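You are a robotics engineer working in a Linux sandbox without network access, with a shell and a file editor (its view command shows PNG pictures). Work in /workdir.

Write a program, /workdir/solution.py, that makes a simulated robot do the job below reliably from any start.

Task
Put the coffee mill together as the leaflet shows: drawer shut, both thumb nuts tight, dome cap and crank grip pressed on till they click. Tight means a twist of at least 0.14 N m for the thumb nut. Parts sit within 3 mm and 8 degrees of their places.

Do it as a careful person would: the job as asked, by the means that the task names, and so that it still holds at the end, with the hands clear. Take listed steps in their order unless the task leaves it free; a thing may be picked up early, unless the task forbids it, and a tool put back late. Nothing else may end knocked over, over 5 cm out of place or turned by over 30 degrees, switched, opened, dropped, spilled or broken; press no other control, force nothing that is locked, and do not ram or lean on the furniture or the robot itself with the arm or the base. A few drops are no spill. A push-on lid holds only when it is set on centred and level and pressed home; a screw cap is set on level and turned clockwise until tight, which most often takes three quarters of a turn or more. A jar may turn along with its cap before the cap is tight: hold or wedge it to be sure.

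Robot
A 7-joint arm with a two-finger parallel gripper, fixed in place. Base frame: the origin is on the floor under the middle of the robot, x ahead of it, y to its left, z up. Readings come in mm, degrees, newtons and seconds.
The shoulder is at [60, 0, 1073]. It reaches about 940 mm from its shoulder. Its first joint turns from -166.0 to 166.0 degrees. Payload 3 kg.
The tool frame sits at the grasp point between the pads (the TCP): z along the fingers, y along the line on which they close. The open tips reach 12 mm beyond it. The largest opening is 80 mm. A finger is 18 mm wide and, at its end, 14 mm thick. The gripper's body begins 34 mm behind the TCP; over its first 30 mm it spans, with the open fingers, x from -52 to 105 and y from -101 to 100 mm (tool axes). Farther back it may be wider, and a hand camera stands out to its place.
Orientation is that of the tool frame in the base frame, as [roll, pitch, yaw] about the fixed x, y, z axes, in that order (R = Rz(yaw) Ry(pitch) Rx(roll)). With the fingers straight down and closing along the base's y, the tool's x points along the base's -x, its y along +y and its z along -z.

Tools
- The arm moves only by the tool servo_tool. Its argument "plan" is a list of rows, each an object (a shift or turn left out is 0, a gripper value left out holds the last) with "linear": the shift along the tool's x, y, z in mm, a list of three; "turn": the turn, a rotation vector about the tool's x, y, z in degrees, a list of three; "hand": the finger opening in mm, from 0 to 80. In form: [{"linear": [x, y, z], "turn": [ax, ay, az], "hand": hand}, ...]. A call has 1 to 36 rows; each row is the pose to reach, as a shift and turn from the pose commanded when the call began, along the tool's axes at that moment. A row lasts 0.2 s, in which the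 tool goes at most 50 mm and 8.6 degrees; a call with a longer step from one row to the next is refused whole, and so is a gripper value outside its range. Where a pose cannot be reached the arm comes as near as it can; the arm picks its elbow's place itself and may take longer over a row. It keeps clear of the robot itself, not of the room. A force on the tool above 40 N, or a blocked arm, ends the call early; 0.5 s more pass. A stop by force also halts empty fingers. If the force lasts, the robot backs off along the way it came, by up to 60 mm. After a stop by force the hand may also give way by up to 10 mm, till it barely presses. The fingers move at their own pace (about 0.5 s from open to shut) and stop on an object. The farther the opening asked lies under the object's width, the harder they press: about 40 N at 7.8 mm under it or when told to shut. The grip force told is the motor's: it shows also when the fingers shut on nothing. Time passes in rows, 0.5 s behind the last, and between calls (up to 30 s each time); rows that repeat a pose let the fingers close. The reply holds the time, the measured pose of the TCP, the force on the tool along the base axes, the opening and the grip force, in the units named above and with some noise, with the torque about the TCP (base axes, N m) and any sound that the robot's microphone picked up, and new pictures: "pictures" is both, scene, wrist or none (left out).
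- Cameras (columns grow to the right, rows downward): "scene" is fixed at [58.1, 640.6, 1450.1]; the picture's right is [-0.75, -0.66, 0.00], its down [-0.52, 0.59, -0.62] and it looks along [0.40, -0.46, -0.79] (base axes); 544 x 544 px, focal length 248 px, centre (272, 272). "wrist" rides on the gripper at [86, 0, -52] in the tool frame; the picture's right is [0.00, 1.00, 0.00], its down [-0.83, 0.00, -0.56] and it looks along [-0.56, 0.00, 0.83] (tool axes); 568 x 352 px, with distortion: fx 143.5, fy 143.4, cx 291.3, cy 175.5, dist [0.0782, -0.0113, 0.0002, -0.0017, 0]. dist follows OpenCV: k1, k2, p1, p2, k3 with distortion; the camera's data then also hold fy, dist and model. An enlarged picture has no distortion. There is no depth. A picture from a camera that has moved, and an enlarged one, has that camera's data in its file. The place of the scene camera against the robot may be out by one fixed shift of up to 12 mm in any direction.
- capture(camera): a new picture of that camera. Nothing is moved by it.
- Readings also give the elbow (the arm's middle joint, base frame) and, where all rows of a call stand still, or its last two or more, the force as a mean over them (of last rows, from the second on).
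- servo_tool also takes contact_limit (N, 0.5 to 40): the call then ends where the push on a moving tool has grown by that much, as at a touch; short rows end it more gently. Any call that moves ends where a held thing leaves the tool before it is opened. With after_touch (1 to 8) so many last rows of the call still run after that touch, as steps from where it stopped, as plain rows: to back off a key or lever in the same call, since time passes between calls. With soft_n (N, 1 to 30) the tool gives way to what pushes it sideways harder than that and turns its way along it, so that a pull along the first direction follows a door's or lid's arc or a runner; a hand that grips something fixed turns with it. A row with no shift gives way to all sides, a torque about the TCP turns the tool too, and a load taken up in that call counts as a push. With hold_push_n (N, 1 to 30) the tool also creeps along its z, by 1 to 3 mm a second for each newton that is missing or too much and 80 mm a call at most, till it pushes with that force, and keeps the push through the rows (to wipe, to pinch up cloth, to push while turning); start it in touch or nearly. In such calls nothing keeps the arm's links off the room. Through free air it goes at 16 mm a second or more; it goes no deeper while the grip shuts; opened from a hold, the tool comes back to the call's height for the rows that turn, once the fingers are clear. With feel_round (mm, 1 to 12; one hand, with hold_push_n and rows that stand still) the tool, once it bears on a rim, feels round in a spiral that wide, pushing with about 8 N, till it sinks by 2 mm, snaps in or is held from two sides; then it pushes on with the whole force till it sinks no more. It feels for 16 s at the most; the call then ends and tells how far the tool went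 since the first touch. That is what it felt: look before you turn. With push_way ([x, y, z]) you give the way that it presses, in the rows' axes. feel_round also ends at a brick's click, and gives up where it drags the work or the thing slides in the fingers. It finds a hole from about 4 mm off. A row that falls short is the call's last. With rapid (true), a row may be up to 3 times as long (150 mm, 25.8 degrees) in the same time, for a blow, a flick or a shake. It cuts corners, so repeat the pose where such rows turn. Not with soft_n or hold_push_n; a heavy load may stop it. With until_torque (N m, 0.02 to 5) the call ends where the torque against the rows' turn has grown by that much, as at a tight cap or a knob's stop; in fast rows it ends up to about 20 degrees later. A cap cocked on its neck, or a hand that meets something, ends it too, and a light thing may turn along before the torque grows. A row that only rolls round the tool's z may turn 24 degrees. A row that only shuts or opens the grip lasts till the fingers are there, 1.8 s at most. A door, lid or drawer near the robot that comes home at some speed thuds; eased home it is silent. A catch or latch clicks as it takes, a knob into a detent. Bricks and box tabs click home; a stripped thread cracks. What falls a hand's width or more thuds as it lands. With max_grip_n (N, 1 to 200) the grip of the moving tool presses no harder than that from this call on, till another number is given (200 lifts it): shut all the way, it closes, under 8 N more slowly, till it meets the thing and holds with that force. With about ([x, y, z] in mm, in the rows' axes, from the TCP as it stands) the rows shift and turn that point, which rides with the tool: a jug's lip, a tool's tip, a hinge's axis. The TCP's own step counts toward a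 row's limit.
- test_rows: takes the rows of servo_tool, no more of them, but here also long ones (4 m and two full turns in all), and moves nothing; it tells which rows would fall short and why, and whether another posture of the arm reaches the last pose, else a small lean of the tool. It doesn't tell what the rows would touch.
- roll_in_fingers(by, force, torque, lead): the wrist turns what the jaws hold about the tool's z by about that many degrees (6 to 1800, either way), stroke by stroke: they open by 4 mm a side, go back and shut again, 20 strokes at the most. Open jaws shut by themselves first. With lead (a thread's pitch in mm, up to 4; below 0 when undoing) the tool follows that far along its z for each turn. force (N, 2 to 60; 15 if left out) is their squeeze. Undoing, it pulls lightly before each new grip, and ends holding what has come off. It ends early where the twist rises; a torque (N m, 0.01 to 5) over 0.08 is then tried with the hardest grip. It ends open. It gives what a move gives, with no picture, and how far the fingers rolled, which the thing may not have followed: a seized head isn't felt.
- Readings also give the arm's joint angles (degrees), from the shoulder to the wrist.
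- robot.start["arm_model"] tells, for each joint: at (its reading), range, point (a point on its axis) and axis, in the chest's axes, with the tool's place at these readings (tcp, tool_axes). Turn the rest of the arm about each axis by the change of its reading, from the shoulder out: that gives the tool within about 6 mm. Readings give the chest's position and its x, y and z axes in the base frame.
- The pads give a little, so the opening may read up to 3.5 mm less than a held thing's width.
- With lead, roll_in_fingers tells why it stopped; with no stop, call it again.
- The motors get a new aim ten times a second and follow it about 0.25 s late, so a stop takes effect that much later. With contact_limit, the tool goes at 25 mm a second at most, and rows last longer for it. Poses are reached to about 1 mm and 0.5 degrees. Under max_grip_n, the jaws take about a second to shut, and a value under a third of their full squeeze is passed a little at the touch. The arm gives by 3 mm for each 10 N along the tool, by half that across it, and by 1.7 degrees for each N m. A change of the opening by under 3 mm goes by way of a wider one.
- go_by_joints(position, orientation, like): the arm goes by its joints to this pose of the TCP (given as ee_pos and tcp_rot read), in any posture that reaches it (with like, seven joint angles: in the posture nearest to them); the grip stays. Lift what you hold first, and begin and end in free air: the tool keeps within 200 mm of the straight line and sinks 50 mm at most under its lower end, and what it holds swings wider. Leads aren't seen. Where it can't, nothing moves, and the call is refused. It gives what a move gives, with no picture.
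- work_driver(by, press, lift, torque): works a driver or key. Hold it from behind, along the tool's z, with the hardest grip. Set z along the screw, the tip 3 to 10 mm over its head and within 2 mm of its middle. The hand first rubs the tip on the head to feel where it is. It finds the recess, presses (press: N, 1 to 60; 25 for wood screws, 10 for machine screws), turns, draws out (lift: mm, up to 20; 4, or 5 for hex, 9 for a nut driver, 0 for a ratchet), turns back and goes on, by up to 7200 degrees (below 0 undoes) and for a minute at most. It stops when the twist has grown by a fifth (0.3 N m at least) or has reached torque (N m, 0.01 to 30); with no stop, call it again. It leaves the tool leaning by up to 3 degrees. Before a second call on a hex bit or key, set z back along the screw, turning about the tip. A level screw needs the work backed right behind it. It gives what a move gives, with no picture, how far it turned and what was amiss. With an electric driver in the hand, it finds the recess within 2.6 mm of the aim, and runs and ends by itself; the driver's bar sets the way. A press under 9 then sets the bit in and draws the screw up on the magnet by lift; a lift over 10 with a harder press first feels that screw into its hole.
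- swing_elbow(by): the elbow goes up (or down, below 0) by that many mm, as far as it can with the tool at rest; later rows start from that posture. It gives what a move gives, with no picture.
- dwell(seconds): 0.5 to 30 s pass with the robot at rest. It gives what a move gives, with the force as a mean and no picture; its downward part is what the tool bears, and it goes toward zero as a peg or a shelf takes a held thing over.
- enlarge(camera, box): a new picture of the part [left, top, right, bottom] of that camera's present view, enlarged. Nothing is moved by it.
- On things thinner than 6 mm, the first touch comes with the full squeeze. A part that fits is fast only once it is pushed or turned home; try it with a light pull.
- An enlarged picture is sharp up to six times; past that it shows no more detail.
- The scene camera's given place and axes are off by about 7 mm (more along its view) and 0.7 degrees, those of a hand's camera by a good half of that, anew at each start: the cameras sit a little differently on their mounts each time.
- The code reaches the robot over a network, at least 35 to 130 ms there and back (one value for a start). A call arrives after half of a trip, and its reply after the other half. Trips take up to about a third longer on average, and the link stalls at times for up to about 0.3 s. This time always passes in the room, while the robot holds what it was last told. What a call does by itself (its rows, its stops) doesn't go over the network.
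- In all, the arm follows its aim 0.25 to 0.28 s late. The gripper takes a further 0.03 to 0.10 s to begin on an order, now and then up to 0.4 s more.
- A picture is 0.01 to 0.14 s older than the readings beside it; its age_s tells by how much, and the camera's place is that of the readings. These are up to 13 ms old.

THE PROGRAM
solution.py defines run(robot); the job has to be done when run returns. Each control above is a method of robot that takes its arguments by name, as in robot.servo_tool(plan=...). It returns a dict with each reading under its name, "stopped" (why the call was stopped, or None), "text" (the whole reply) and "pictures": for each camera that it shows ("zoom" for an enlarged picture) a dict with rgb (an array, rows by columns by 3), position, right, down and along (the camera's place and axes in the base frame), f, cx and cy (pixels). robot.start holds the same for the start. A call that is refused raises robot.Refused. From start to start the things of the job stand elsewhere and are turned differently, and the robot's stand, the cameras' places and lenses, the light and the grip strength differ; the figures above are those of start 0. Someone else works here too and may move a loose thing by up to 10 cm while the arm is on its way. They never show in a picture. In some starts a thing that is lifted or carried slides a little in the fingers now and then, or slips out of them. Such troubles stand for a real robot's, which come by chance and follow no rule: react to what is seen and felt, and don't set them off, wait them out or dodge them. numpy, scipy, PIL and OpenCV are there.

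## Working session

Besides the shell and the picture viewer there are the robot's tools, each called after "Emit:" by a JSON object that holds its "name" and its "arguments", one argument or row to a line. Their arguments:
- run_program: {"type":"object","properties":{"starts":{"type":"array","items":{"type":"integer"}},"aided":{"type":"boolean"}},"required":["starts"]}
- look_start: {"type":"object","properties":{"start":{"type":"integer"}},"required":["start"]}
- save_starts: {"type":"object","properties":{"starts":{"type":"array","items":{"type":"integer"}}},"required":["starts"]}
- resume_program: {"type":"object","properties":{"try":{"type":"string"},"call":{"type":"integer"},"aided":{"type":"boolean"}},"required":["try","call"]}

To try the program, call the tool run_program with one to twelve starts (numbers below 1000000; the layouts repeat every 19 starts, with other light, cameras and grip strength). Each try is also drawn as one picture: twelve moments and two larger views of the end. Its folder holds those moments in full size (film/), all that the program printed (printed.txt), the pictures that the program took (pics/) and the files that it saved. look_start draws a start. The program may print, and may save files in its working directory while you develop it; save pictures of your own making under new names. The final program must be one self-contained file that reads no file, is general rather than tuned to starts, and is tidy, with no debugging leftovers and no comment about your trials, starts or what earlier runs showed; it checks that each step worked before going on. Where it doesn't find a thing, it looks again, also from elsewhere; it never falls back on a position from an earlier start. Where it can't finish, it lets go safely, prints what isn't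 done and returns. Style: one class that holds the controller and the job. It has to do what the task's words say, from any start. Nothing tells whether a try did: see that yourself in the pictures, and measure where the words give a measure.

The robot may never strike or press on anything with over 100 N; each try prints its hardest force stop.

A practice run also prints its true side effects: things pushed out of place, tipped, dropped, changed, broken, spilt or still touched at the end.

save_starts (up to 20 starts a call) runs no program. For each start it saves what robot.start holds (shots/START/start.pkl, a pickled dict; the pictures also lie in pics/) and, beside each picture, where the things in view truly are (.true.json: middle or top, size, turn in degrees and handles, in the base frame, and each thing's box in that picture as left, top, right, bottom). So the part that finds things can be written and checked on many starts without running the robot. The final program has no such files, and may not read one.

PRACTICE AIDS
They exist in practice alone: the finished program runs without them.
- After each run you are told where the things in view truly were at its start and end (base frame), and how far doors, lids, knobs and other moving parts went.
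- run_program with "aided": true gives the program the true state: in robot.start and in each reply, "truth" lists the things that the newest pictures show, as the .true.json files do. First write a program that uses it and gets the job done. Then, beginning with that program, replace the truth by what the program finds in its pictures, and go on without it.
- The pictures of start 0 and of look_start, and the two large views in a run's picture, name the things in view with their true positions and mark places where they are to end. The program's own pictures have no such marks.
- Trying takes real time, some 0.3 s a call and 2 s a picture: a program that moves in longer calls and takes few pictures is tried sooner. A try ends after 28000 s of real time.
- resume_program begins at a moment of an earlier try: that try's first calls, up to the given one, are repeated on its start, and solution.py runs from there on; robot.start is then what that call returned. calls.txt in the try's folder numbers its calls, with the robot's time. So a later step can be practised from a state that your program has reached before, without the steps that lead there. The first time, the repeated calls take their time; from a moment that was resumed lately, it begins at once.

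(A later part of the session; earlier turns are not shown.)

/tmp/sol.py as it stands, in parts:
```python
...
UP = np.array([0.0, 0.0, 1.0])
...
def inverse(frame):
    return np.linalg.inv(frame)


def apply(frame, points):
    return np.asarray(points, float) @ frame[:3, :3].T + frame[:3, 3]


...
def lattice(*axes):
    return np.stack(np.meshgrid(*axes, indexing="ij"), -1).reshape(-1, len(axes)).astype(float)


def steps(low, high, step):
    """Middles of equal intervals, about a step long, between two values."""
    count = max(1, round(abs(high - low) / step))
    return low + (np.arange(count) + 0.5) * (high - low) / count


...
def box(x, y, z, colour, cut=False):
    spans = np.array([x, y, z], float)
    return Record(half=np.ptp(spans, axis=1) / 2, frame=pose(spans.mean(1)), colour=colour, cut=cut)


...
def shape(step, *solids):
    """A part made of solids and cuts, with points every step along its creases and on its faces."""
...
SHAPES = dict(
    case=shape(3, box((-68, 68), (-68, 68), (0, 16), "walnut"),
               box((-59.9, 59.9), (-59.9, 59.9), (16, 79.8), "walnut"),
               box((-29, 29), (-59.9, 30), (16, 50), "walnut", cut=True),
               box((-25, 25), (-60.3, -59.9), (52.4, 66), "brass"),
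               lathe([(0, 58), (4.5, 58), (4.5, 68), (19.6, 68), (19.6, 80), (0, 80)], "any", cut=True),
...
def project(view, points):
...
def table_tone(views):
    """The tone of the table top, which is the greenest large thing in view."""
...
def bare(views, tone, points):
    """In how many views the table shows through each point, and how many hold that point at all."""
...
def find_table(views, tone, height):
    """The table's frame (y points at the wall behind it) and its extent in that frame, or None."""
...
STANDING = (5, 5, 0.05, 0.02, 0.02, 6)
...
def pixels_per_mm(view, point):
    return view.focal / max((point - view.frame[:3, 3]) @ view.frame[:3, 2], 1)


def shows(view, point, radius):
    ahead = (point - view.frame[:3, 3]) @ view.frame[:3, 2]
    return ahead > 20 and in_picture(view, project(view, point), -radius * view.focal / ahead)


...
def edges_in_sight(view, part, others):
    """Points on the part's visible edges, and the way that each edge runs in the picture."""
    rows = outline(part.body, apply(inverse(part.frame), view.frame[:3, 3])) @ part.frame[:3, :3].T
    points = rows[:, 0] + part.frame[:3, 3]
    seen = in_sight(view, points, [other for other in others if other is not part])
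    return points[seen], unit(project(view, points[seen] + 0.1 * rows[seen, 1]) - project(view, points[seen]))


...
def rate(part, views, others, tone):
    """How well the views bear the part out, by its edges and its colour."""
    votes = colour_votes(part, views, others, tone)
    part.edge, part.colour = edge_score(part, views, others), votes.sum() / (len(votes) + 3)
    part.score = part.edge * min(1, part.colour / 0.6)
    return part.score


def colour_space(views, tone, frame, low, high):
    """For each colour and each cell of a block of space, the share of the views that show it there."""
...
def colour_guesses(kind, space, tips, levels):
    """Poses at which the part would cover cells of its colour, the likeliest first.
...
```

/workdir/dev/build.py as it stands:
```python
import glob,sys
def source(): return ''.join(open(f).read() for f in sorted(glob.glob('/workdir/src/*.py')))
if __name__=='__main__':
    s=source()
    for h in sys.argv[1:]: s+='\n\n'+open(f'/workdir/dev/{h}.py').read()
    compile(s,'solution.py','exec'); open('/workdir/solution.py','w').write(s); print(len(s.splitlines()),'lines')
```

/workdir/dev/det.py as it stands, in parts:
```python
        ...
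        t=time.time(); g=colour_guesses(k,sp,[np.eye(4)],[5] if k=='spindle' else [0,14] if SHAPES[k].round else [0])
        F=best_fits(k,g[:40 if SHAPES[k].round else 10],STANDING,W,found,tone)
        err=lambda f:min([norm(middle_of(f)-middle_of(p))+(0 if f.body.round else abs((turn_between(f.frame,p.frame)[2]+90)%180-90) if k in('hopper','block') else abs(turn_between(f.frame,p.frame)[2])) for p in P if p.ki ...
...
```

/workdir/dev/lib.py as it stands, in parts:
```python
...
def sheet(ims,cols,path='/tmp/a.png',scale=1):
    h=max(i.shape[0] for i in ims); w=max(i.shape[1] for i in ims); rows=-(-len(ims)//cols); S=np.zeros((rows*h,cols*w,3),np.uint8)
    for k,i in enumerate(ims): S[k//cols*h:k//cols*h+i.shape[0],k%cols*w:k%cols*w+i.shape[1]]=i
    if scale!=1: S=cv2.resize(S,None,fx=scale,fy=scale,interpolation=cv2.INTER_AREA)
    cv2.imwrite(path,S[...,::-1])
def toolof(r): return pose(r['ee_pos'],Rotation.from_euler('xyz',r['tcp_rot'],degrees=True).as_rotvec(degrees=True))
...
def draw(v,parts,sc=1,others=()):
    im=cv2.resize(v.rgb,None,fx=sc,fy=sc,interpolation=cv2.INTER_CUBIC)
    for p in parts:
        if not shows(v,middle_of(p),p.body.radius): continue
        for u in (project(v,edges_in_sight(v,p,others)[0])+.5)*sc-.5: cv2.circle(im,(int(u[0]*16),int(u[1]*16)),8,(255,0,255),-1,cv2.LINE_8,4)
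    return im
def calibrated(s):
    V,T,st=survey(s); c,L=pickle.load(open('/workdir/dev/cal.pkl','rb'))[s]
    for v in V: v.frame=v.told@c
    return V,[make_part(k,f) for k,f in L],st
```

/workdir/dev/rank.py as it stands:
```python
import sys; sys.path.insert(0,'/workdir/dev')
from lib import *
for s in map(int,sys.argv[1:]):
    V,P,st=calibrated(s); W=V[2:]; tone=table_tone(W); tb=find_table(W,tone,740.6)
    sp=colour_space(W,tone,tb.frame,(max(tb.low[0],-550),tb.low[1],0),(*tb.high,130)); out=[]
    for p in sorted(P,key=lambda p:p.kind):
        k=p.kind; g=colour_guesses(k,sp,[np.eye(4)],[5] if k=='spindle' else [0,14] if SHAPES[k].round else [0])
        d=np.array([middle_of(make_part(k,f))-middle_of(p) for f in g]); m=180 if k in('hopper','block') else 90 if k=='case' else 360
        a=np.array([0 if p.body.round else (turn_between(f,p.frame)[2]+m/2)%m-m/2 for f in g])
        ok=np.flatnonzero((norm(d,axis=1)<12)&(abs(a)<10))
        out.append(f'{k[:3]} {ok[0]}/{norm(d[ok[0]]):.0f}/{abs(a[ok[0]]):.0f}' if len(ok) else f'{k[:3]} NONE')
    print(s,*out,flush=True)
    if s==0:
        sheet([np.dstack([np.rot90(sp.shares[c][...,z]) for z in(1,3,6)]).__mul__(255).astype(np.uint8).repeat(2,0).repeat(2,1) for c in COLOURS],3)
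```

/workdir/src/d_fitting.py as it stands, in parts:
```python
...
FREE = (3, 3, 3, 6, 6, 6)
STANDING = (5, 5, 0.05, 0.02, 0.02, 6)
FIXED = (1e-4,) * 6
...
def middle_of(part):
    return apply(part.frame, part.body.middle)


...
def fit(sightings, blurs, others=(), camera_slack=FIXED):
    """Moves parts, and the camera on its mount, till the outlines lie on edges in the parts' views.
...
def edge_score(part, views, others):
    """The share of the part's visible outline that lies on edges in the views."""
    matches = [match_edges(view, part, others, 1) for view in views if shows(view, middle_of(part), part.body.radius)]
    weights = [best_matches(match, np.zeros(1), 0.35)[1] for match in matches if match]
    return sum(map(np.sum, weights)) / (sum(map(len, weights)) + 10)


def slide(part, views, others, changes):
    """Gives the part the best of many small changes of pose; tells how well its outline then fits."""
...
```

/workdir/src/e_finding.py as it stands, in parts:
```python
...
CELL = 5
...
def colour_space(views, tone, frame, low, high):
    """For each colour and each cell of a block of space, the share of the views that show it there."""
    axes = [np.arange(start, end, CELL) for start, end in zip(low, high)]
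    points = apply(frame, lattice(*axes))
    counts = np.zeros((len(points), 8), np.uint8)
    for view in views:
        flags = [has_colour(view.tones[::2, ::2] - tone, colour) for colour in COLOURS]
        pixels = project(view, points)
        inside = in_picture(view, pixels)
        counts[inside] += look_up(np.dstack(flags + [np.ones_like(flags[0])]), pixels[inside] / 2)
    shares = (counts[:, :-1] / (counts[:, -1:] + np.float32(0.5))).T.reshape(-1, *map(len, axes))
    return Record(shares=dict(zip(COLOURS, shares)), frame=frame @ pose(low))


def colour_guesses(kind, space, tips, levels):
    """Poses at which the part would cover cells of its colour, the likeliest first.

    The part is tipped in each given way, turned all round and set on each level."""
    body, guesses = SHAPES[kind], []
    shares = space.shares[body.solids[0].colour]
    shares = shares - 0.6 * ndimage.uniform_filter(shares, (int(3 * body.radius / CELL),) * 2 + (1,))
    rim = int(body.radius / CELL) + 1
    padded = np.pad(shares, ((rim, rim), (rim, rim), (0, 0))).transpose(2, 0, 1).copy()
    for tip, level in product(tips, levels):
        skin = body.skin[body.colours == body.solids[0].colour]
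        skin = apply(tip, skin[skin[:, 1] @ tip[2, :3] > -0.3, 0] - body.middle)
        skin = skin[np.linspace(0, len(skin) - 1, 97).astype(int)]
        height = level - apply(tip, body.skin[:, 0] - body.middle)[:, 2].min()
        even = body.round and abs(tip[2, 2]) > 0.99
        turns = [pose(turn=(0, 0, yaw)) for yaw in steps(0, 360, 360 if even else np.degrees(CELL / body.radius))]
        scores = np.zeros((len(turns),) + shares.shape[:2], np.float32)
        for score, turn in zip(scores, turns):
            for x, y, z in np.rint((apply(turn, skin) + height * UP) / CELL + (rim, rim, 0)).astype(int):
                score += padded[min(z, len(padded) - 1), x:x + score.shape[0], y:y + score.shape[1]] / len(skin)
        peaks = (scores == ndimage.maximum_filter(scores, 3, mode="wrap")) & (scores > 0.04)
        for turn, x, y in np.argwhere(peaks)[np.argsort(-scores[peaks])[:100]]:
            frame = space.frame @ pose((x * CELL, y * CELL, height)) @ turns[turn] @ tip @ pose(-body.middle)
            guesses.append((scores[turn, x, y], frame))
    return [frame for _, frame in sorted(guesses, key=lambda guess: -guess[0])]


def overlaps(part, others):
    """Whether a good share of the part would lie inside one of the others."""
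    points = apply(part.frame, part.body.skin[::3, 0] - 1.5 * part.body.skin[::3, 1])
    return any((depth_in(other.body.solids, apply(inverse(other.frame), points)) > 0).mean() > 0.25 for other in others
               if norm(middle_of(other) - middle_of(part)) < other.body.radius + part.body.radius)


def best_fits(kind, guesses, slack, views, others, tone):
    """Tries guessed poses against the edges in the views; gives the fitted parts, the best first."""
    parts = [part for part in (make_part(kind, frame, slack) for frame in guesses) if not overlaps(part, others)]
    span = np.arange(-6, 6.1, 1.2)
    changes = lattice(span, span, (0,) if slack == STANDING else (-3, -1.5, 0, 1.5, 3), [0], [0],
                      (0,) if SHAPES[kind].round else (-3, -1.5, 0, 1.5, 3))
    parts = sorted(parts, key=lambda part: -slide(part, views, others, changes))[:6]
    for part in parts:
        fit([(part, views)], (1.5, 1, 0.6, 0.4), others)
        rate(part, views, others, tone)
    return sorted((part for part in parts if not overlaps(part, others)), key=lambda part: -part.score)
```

View /tmp/a.png

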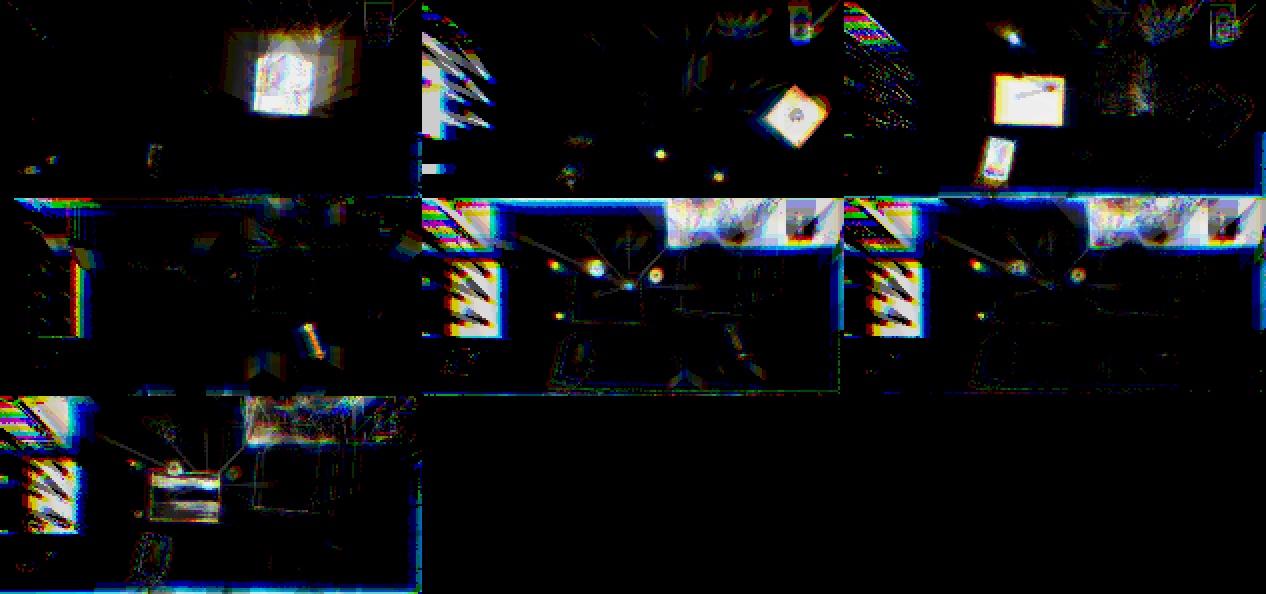

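```bash
cd /workdir && python3 - <<'E'
s=open('src/e_finding.py').read()
s=s.replace('''    shares = shares - 0.6 * ndimage.uniform_filter(shares, (int(3 * body.radius / CELL),) * 2 + (1,))
''','''    too_wide = int(min((body.high - body.low)[:2]) / CELL) + 3
    shares = shares - 0.9 * ndimage.grey_opening(ndimage.grey_closing(shares, (3, 3, 1)), (too_wide, too_wide, 1))
    shares -= 0.6 * ndimage.uniform_filter(shares, (int(3 * body.radius / CELL),) * 2 + (1,))
''').replace('np.float32(0.5)','np.float32(2)').replace('(scores > 0.04)','(scores > 0.02)')
open('src/e_finding.py','w').write(s)
E
export OMP_NUM_THREADS=1 OPENBLAS_NUM_THREADS=1; python3 dev/rank.py 0 1 2 3 4 & python3 dev/rank.py 5 6 7 8 9; wait;  python3 dev/det.py 0 1 2 3 4 & python3 dev/det.py 5 6 7 8 9; wait
```

```text
0 blo 0/2/1 cap 8/3/0 cas 0/3/1 cra 0/2/1 dra 0/4/2 gri 0/4/0 hop 2/2/3 nut 0/2/0 nut 1/1/0 sle 0/3/0 spi 0/4/0 whe 1/2/0
5 blo 0/3/2 cap 6/3/0 cas 0/2/3 cra 0/2/1 dra 0/2/1 gri 0/2/0 hop 0/2/3 nut 0/2/0 nut 3/1/0 rin 0/1/0 sle 0/2/0 spi 0/3/0 whe 0/1/0
1 blo 0/2/2 cap 4/2/0 cas 0/6/1 cra 0/2/7 dra 19/3/1 gri 0/1/0 hop 1/2/0 nut 1/3/0 nut 0/3/0 rin 1/1/0 sle 0/3/0 spi 0/3/0 whe 0/3/0
6 blo 0/4/2 cap 2/2/0 cas 0/5/5 cra 0/1/3 dra 1/4/0 gri 0/3/0 hop 0/2/2 nut 7/3/0 nut 0/2/0 rin 0/1/0 sle 0/2/0 spi 0/4/0 whe 0/2/0
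7 blo 0/3/0 cap 2/4/0 cas 0/5/2 cra 0/3/0 dra 0/2/3 gri 0/2/0 hop 0/1/3 nut 0/3/0 nut 2/1/0 rin 0/3/0 sle 0/2/0 spi 0/3/0 whe 0/2/0
2 blo 0/2/3 cap 31/1/0 cas 0/5/3 cra 0/1/0 dra 1/1/0 gri 0/2/0 hop 5/4/6 nut 0/0/0 nut 4/2/0 rin 0/3/0 sle 0/3/0 spi 0/3/0 whe 0/1/0
8 blo 0/2/1 cap 8/4/0 cas 0/6/2 cra 0/3/1 dra 0/3/3 gri 0/3/0 hop 0/5/4 nut 0/3/0 nut 1/1/0 rin 0/5/0 sle 0/2/0 spi 0/3/0 whe 1/3/0
3 blo 0/4/2 cap 2/3/0 cas 0/2/1 cra 0/3/4 dra 1/3/1 gri 0/3/0 hop 3/2/5 nut 1/1/0 nut 0/2/0 rin 0/1/0 sle 0/3/0 spi 0/1/0 whe 0/3/0
9 blo 0/3/3 cap 8/5/0 cas 0/2/1 cra 17/6/2 dra 0/3/4 gri 0/3/0 hop 1/5/5 nut 0/2/0 nut 1/2/0 rin 0/3/0 sle 10/2/0 spi 0/5/0 whe 0/1/0
4 blo 0/2/1 cap 2/1/0 cas 0/6/1 cra 0/2/6 dra 0/4/1 gri 0/5/0 hop 2/2/5 nut 0/2/0 nut 3/1/0 rin 0/3/0 sle 0/2/0 spi 0/2/0 whe 0/1/0
5 45.0 [-899.  403.] [505. 895.] cas .38,.85|.32 hop .62,.98|.56 blo .67,.96|.37 dra .56,.83|.34 cra .41,.75|.25 spi .46,.77|.18 gri .48,.76|.22 rin .54,.51|.10 whe .60,.89|.18 nut .55,.62|.21 nut .54,.86|.21 sle .55,.93|.18 cap .36,.50|.23 t [ 1.  3. 22.]
0 45.0 [-872.  403.] [505. 895.] cas .44,.81|.37 hop .66,.99|.60 blo .63,.96|.08 dra .58,.87|.41 cra .51,.72|.30 spi .53,.79|.19 gri .47,.88|.24 rin WRONG.17,.66|.17 whe .58,.86|.17 nut .64,.87|.23 nut .61,.70|.23 sle .65,.96|.19 cap .41,.57|.20 t [ 1.  3. 24.]
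6 45.0 [-793.  454.] [607. 946.] cas .40,.89|.37 hop .59,.96|.54 blo .66,.94|.37 dra .47,.77|.33 cra .51,.70|.34 spi .40,.88|.19 gri .46,.91|.20 rin .55,.53|.12 whe .55,.81|.18 nut .59,.84|.26 nut .57,.83|.27 sle .54,.86|.18 cap .43,.62|.24 t [ 1.  3. 22.]
7 90.0 [-708.  348.] [510. 846.] cas .45,.84|.41 hop .56,.97|.51 blo .68,.97|.11 dra .43,.90|.32 cra .34,.59|.12 spi .46,.92|.17 gri .50,.88|.18 rin .56,.54|.19 whe .41,.64|.14 nut .49,.89|.22 nut .39,.85|.22 sle .54,.91|.23 cap .42,.70|.18 t [ 1.  2. 27.]
8 45.0 [-865.  352.] [458. 844.] cas .51,.77|.48 hop .71,.97|.63 blo .63,.96|.37 dra .57,.90|.42 cra .58,.76|.24 spi .52,.79|.23 gri .53,.90|.19 rin .50,.54|.13 whe .60,.79|.16 nut .65,.71|.18 nut .55,.74|.17 sle .65,.89|.19 cap .50,.61|.15 t [ 1.  3. 24.]
9 45.0 [-882.  454.] [458. 946.] cas .48,.85|.46 hop .68,.98|.61 blo .68,.97|.10 dra .54,.91|.36 cra WRONG.14,.58|.14 spi .54,.80|.20 gri .55,.90|.20 rin .61,.57|.14 whe .65,.86|.20 nut .64,.85|.22 nut .62,.75|.22 sle .62,.52|.21 cap .49,.59|.23 t [ 1.  2. 26.]Traceback (most recent call last):
  File "/workdir/dev/det.py", line 12, in <module>
    out.append(f'{k[:3]} {"" if err(F[0])<3 else "WRONG"}{F[0].edge:.2f},{F[0].colour:.2f}|{bad[0].score if bad else 0:.2f}'.replace('0.','.')); found.append(F[0])
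                                    ~^^^
IndexError: list index out of range
```

```bash
cd /workdir && python3 - <<'E'
s=open('src/e_finding.py').read()
s=s.replace('''    parts = [part for part in (make_part(kind, frame, slack) for frame in guesses) if not overlaps(part, others)]
''','''    parts = []
    for part in (make_part(kind, frame, slack) for frame in guesses):
        alike = sum(norm(middle_of(part) - middle_of(other)) < 0.6 * part.body.radius for other in parts)
        if alike < max(4, tries // 8) and not overlaps(part, others):
            parts.append(part)
        if len(parts) == tries:
            break
''').replace('def best_fits(kind, guesses, slack,','def best_fits(kind, guesses, tries, slack,')
open('src/e_finding.py','w').write(s)
s=open('src/d_fitting.py').read()
s=s.replace('STANDING = (5, 5, 0.05,','STANDING = (5, 5, 0.2,')
open('src/d_fitting.py','w').write(s)
s=open('dev/det.py').read()
s=s.replace('g[:40 if SHAPES[k].round else 10]','g,40 if SHAPES[k].round else 12')
open('dev/det.py','w').write(s)
E
cat > /tmp/t.py <<'E'
import sys; sys.path.insert(0,'/workdir/dev')
from lib import *
w=8
SHAPES['pads']=shape(.7,box((-8.7,8.7),(w,w+8.3),(-6.3,9.2),'iron'),box((-8.7,8.7),(-w-8.3,-w),(-6.3,9.2),'iron'))
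ims=[]
for s in range(10):
    V,P,st=calibrated(s); v=V[0]; T=toolof(v.rep); p=make_part('pads',T,(3,3,3,.01,.01,.01)); fit([(p,[v])],(1,.5,.3,.2,.15)); a=(inverse(p.frame)@v.told)[:3,3]; sc=edge_score(p,[v],[])
    ims.append(draw(v,[p])[::-1,::-1][70:280,130:440])
    true=inverse(p.frame)@v.frame
    v.frame=v.told; q=make_part('pads',T,(3,3,3,.01,.01,.01)); sp=np.arange(-12,12.1,1); slide(q,[v],[],lattice(sp,sp,sp)); fit([(q,[v])],(1,.7,.5,.3,.2))
    W=V[2:]; tone=table_tone(W); tb=find_table(W,tone,740); G=apply(tb.frame,lattice(steps(-400,tb.high[0]-20,4),steps(tb.low[1]+20,tb.high[1]+30,4),[0]))
    def dis(h): g,n=bare(W,tone,G+h*UP); return (np.minimum(g,n-g)/(n+1)).sum()
    hs=np.arange(-12,20,2)
    print(s,v.opening,a,round(sc,2),(inverse(q.frame)@v.frame-true)[:3,3],'sweep',hs[np.argmin([dis(h) for h in hs])])
sheet(ims[:4],4)
E
export OMP_NUM_THREADS=1 OPENBLAS_NUM_THREADS=1; python3 /tmp/t.py & python3 dev/det.py 1 2 3 4 9; wait
```

```text
1 45.0 [-838.  352.] [509. 844.] cas .46,.83|.42 hop .65,.98|.58 blo .67,.92|.00 dra .57,.86|.39 cra .55,.57|.26 spi .50,.89|.22 gri .58,.87|.21 rin .54,.53|.14 whe .60,.86|.21 nut .63,.88|.20 nut .62,.84|.20 sle .61,.84|.21 cap .38,.48|.25 t [ 1.  3. 20.]
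0 15.7 [ 87.36  -0.02 -53.11] 0.6 [0.35 0.11 0.6 ] sweep 8
1 16.5 [ 86.25   0.02 -52.85] 0.6 [ 0.   -1.28 -0.22] sweep 8
2 15.9 [ 87.49   0.01 -53.26] 0.59 [-0.12 -0.45 -0.19] sweep 12
3 16.3 [ 86.72   0.43 -52.78] 0.6 [-0.18 -0.14 -0.13] sweep 8
4 15.7 [ 87.63   0.21 -53.39] 0.63 [-0.01  0.52  0.04] sweep 12
5 15.7 [ 88.03   0.41 -53.62] 0.58 [0.74 0.12 1.41] sweep 10
6 15.2 [ 88.95  -0.42 -53.81] 0.58 [ 0.08 -0.65  0.07] sweep 14
7 16.3 [ 86.66  -0.   -51.95] 0.6 [ 0.3  -0.52  0.56] sweep 12
8 16.3 [ 85.63  -0.11 -52.8 ] 0.58 [ 0.37  0.83 -0.21] sweep 14
9 15.8 [ 87.49  -0.48 -53.59] 0.62 [0.26 0.58 0.33] sweep 10
2 45.0 [-802.  352.] [607. 844.] cas WRONG.40,.85|.40 hop WRONG.56,.85|.56 blo .76,.96|.12 dra .53,.86|.42 cra .50,.69|.25 spi .51,.91|.20 gri .56,.85|.16 rin .56,.54|.14 whe .56,.88|.13 nut .55,.86|.26 nut .50,.71|.26 sle .60,.67|.17 cap WRONG.36,.71|.36 t [ 1.  3. 21.]
3 45.0 [-812.  556.] [ 556. 1048.] cas .43,.86|.39 hop .68,.97|.61 blo .70,.95|.23 dra .60,.92|.38 cra .50,.73|.34 spi .51,.88|.18 gri .56,.89|.16 rin .62,.53|.13 whe .61,.84|.16 nut .64,.90|.24 nut .63,.87|.25 sle .54,.82|.17 cap .46,.64|.21 t [ 1.  3. 23.]
4 45.0 [-798.  450.] [607. 946.] cas .47,.83|.43 hop .71,.98|.64 blo .76,.92|.00 dra .55,.80|.37 cra .47,.72|.28 spi .52,.89|.22 gri .56,.85|.24 rin .62,.51|.14 whe .63,.91|.17 nut .67,.88|.22 nut .63,.88|.22 sle .55,.76|.17 cap .48,.62|.25 t [ 1.  3. 23.]
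9 45.0 [-882.  454.] [458. 946.] cas .51,.85|.40 hop .68,.98|.61 blo .71,.97|.09 dra .54,.91|.36 cra WRONG.14,.58|.14 spi .54,.80|.20 gri .57,.90|.19 rin .61,.57|.14 whe .65,.86|.20 nut .65,.85|.22 nut .62,.74|.22 sle .62,.51|.21 cap .51,.59|.23 t [ 1.  3. 25.]
```

View /tmp/a.png

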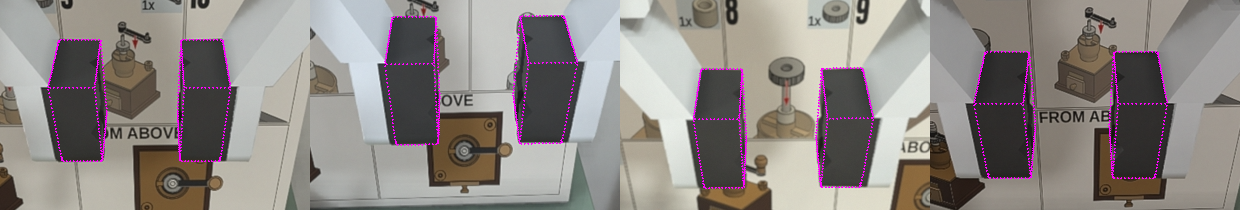

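```bash
cd /workdir && cat >> dev/lib.py <<'E'
def crops(V,p,n=8,size=150,mm=None,over=True,others=()):
    out=[]
    for v in V:
        u=project(v,middle_of(p))
        if shows(v,middle_of(p),0):
            h=(mm or 1.5*p.body.radius)*pixels_per_mm(v,middle_of(p)); k=size/2/h; M=np.array([[k,0,size/2-k*u[0]],[0,k,size/2-k*u[1]]]); im=cv2.warpAffine(v.rgb,M,(size,size),flags=cv2.INTER_CUBIC)
            if over:
                for q in project(v,edges_in_sight(v,p,others)[0])*k+M[:,2]:
                    if 0<=q.min() and q.max()<size-1: im[int(q[1]+.5),int(q[0]+.5)]=(255,0,255)
            out.append(im[::-1,::-1])
    return (out+[np.zeros((size,size,3),np.uint8)]*n)[:n]
E
cat > /tmp/t.py <<'E'
import sys; sys.path.insert(0,'/workdir/dev')
from lib import *
ims=[]
for s,k in((2,'cap'),(9,'crank')):
    V,P,st=calibrated(s); W=V[2:]; tone=table_tone(W); tb=find_table(W,tone,740.6); p=[p for p in P if p.kind==k][0]; O=[q for q in P if q is not p]
    sp=colour_space(W,tone,tb.frame,(max(tb.low[0],-550),tb.low[1],0),(*tb.high,130))
    g=colour_guesses(k,sp,[np.eye(4)],[0,14] if SHAPES[k].round else [0]); F=best_fits(k,g,40 if k=='cap' else 12,STANDING,W,O,tone)
    print(rate(p,W,O,tone),p.edge,p.colour,p.frame[:3,3],[(f.frame[:3,3].round(),round(f.score,2)) for f in F])
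    ims+=crops(W,p)+crops(W,F[0])
sheet(ims,8)
E
python3 /tmp/t.py
```

```text
0.2431194120331024 0.3533971061187057 0.41276978417266186 [380.43 238.31 740.11] [(array([919., 201., 741.]), np.float64(0.36)), (array([380., 238., 740.]), np.float64(0.24)), (array([827., 141., 755.]), np.float64(0.19)), (array([827., 142., 755.]), np.float64(0.19)), (array([378., 318., 754.]), np.float64(0.19)), (array([848., 136., 741.]), np.float64(0.16))]
0.3977082064721244 0.49335703012867027 0.4836759371221282 [418.52 261.97 740.71] [(array([139., 724., 741.]), np.float64(0.14)), (array([252., 837., 741.]), np.float64(0.13)), (array([221., 806., 741.]), np.float64(0.12)), (array([192., 777., 741.]), np.float64(0.12)), (array([204., 790., 741.]), np.float64(0.12)), (array([238., 823., 741.]), np.float64(0.11))]
```

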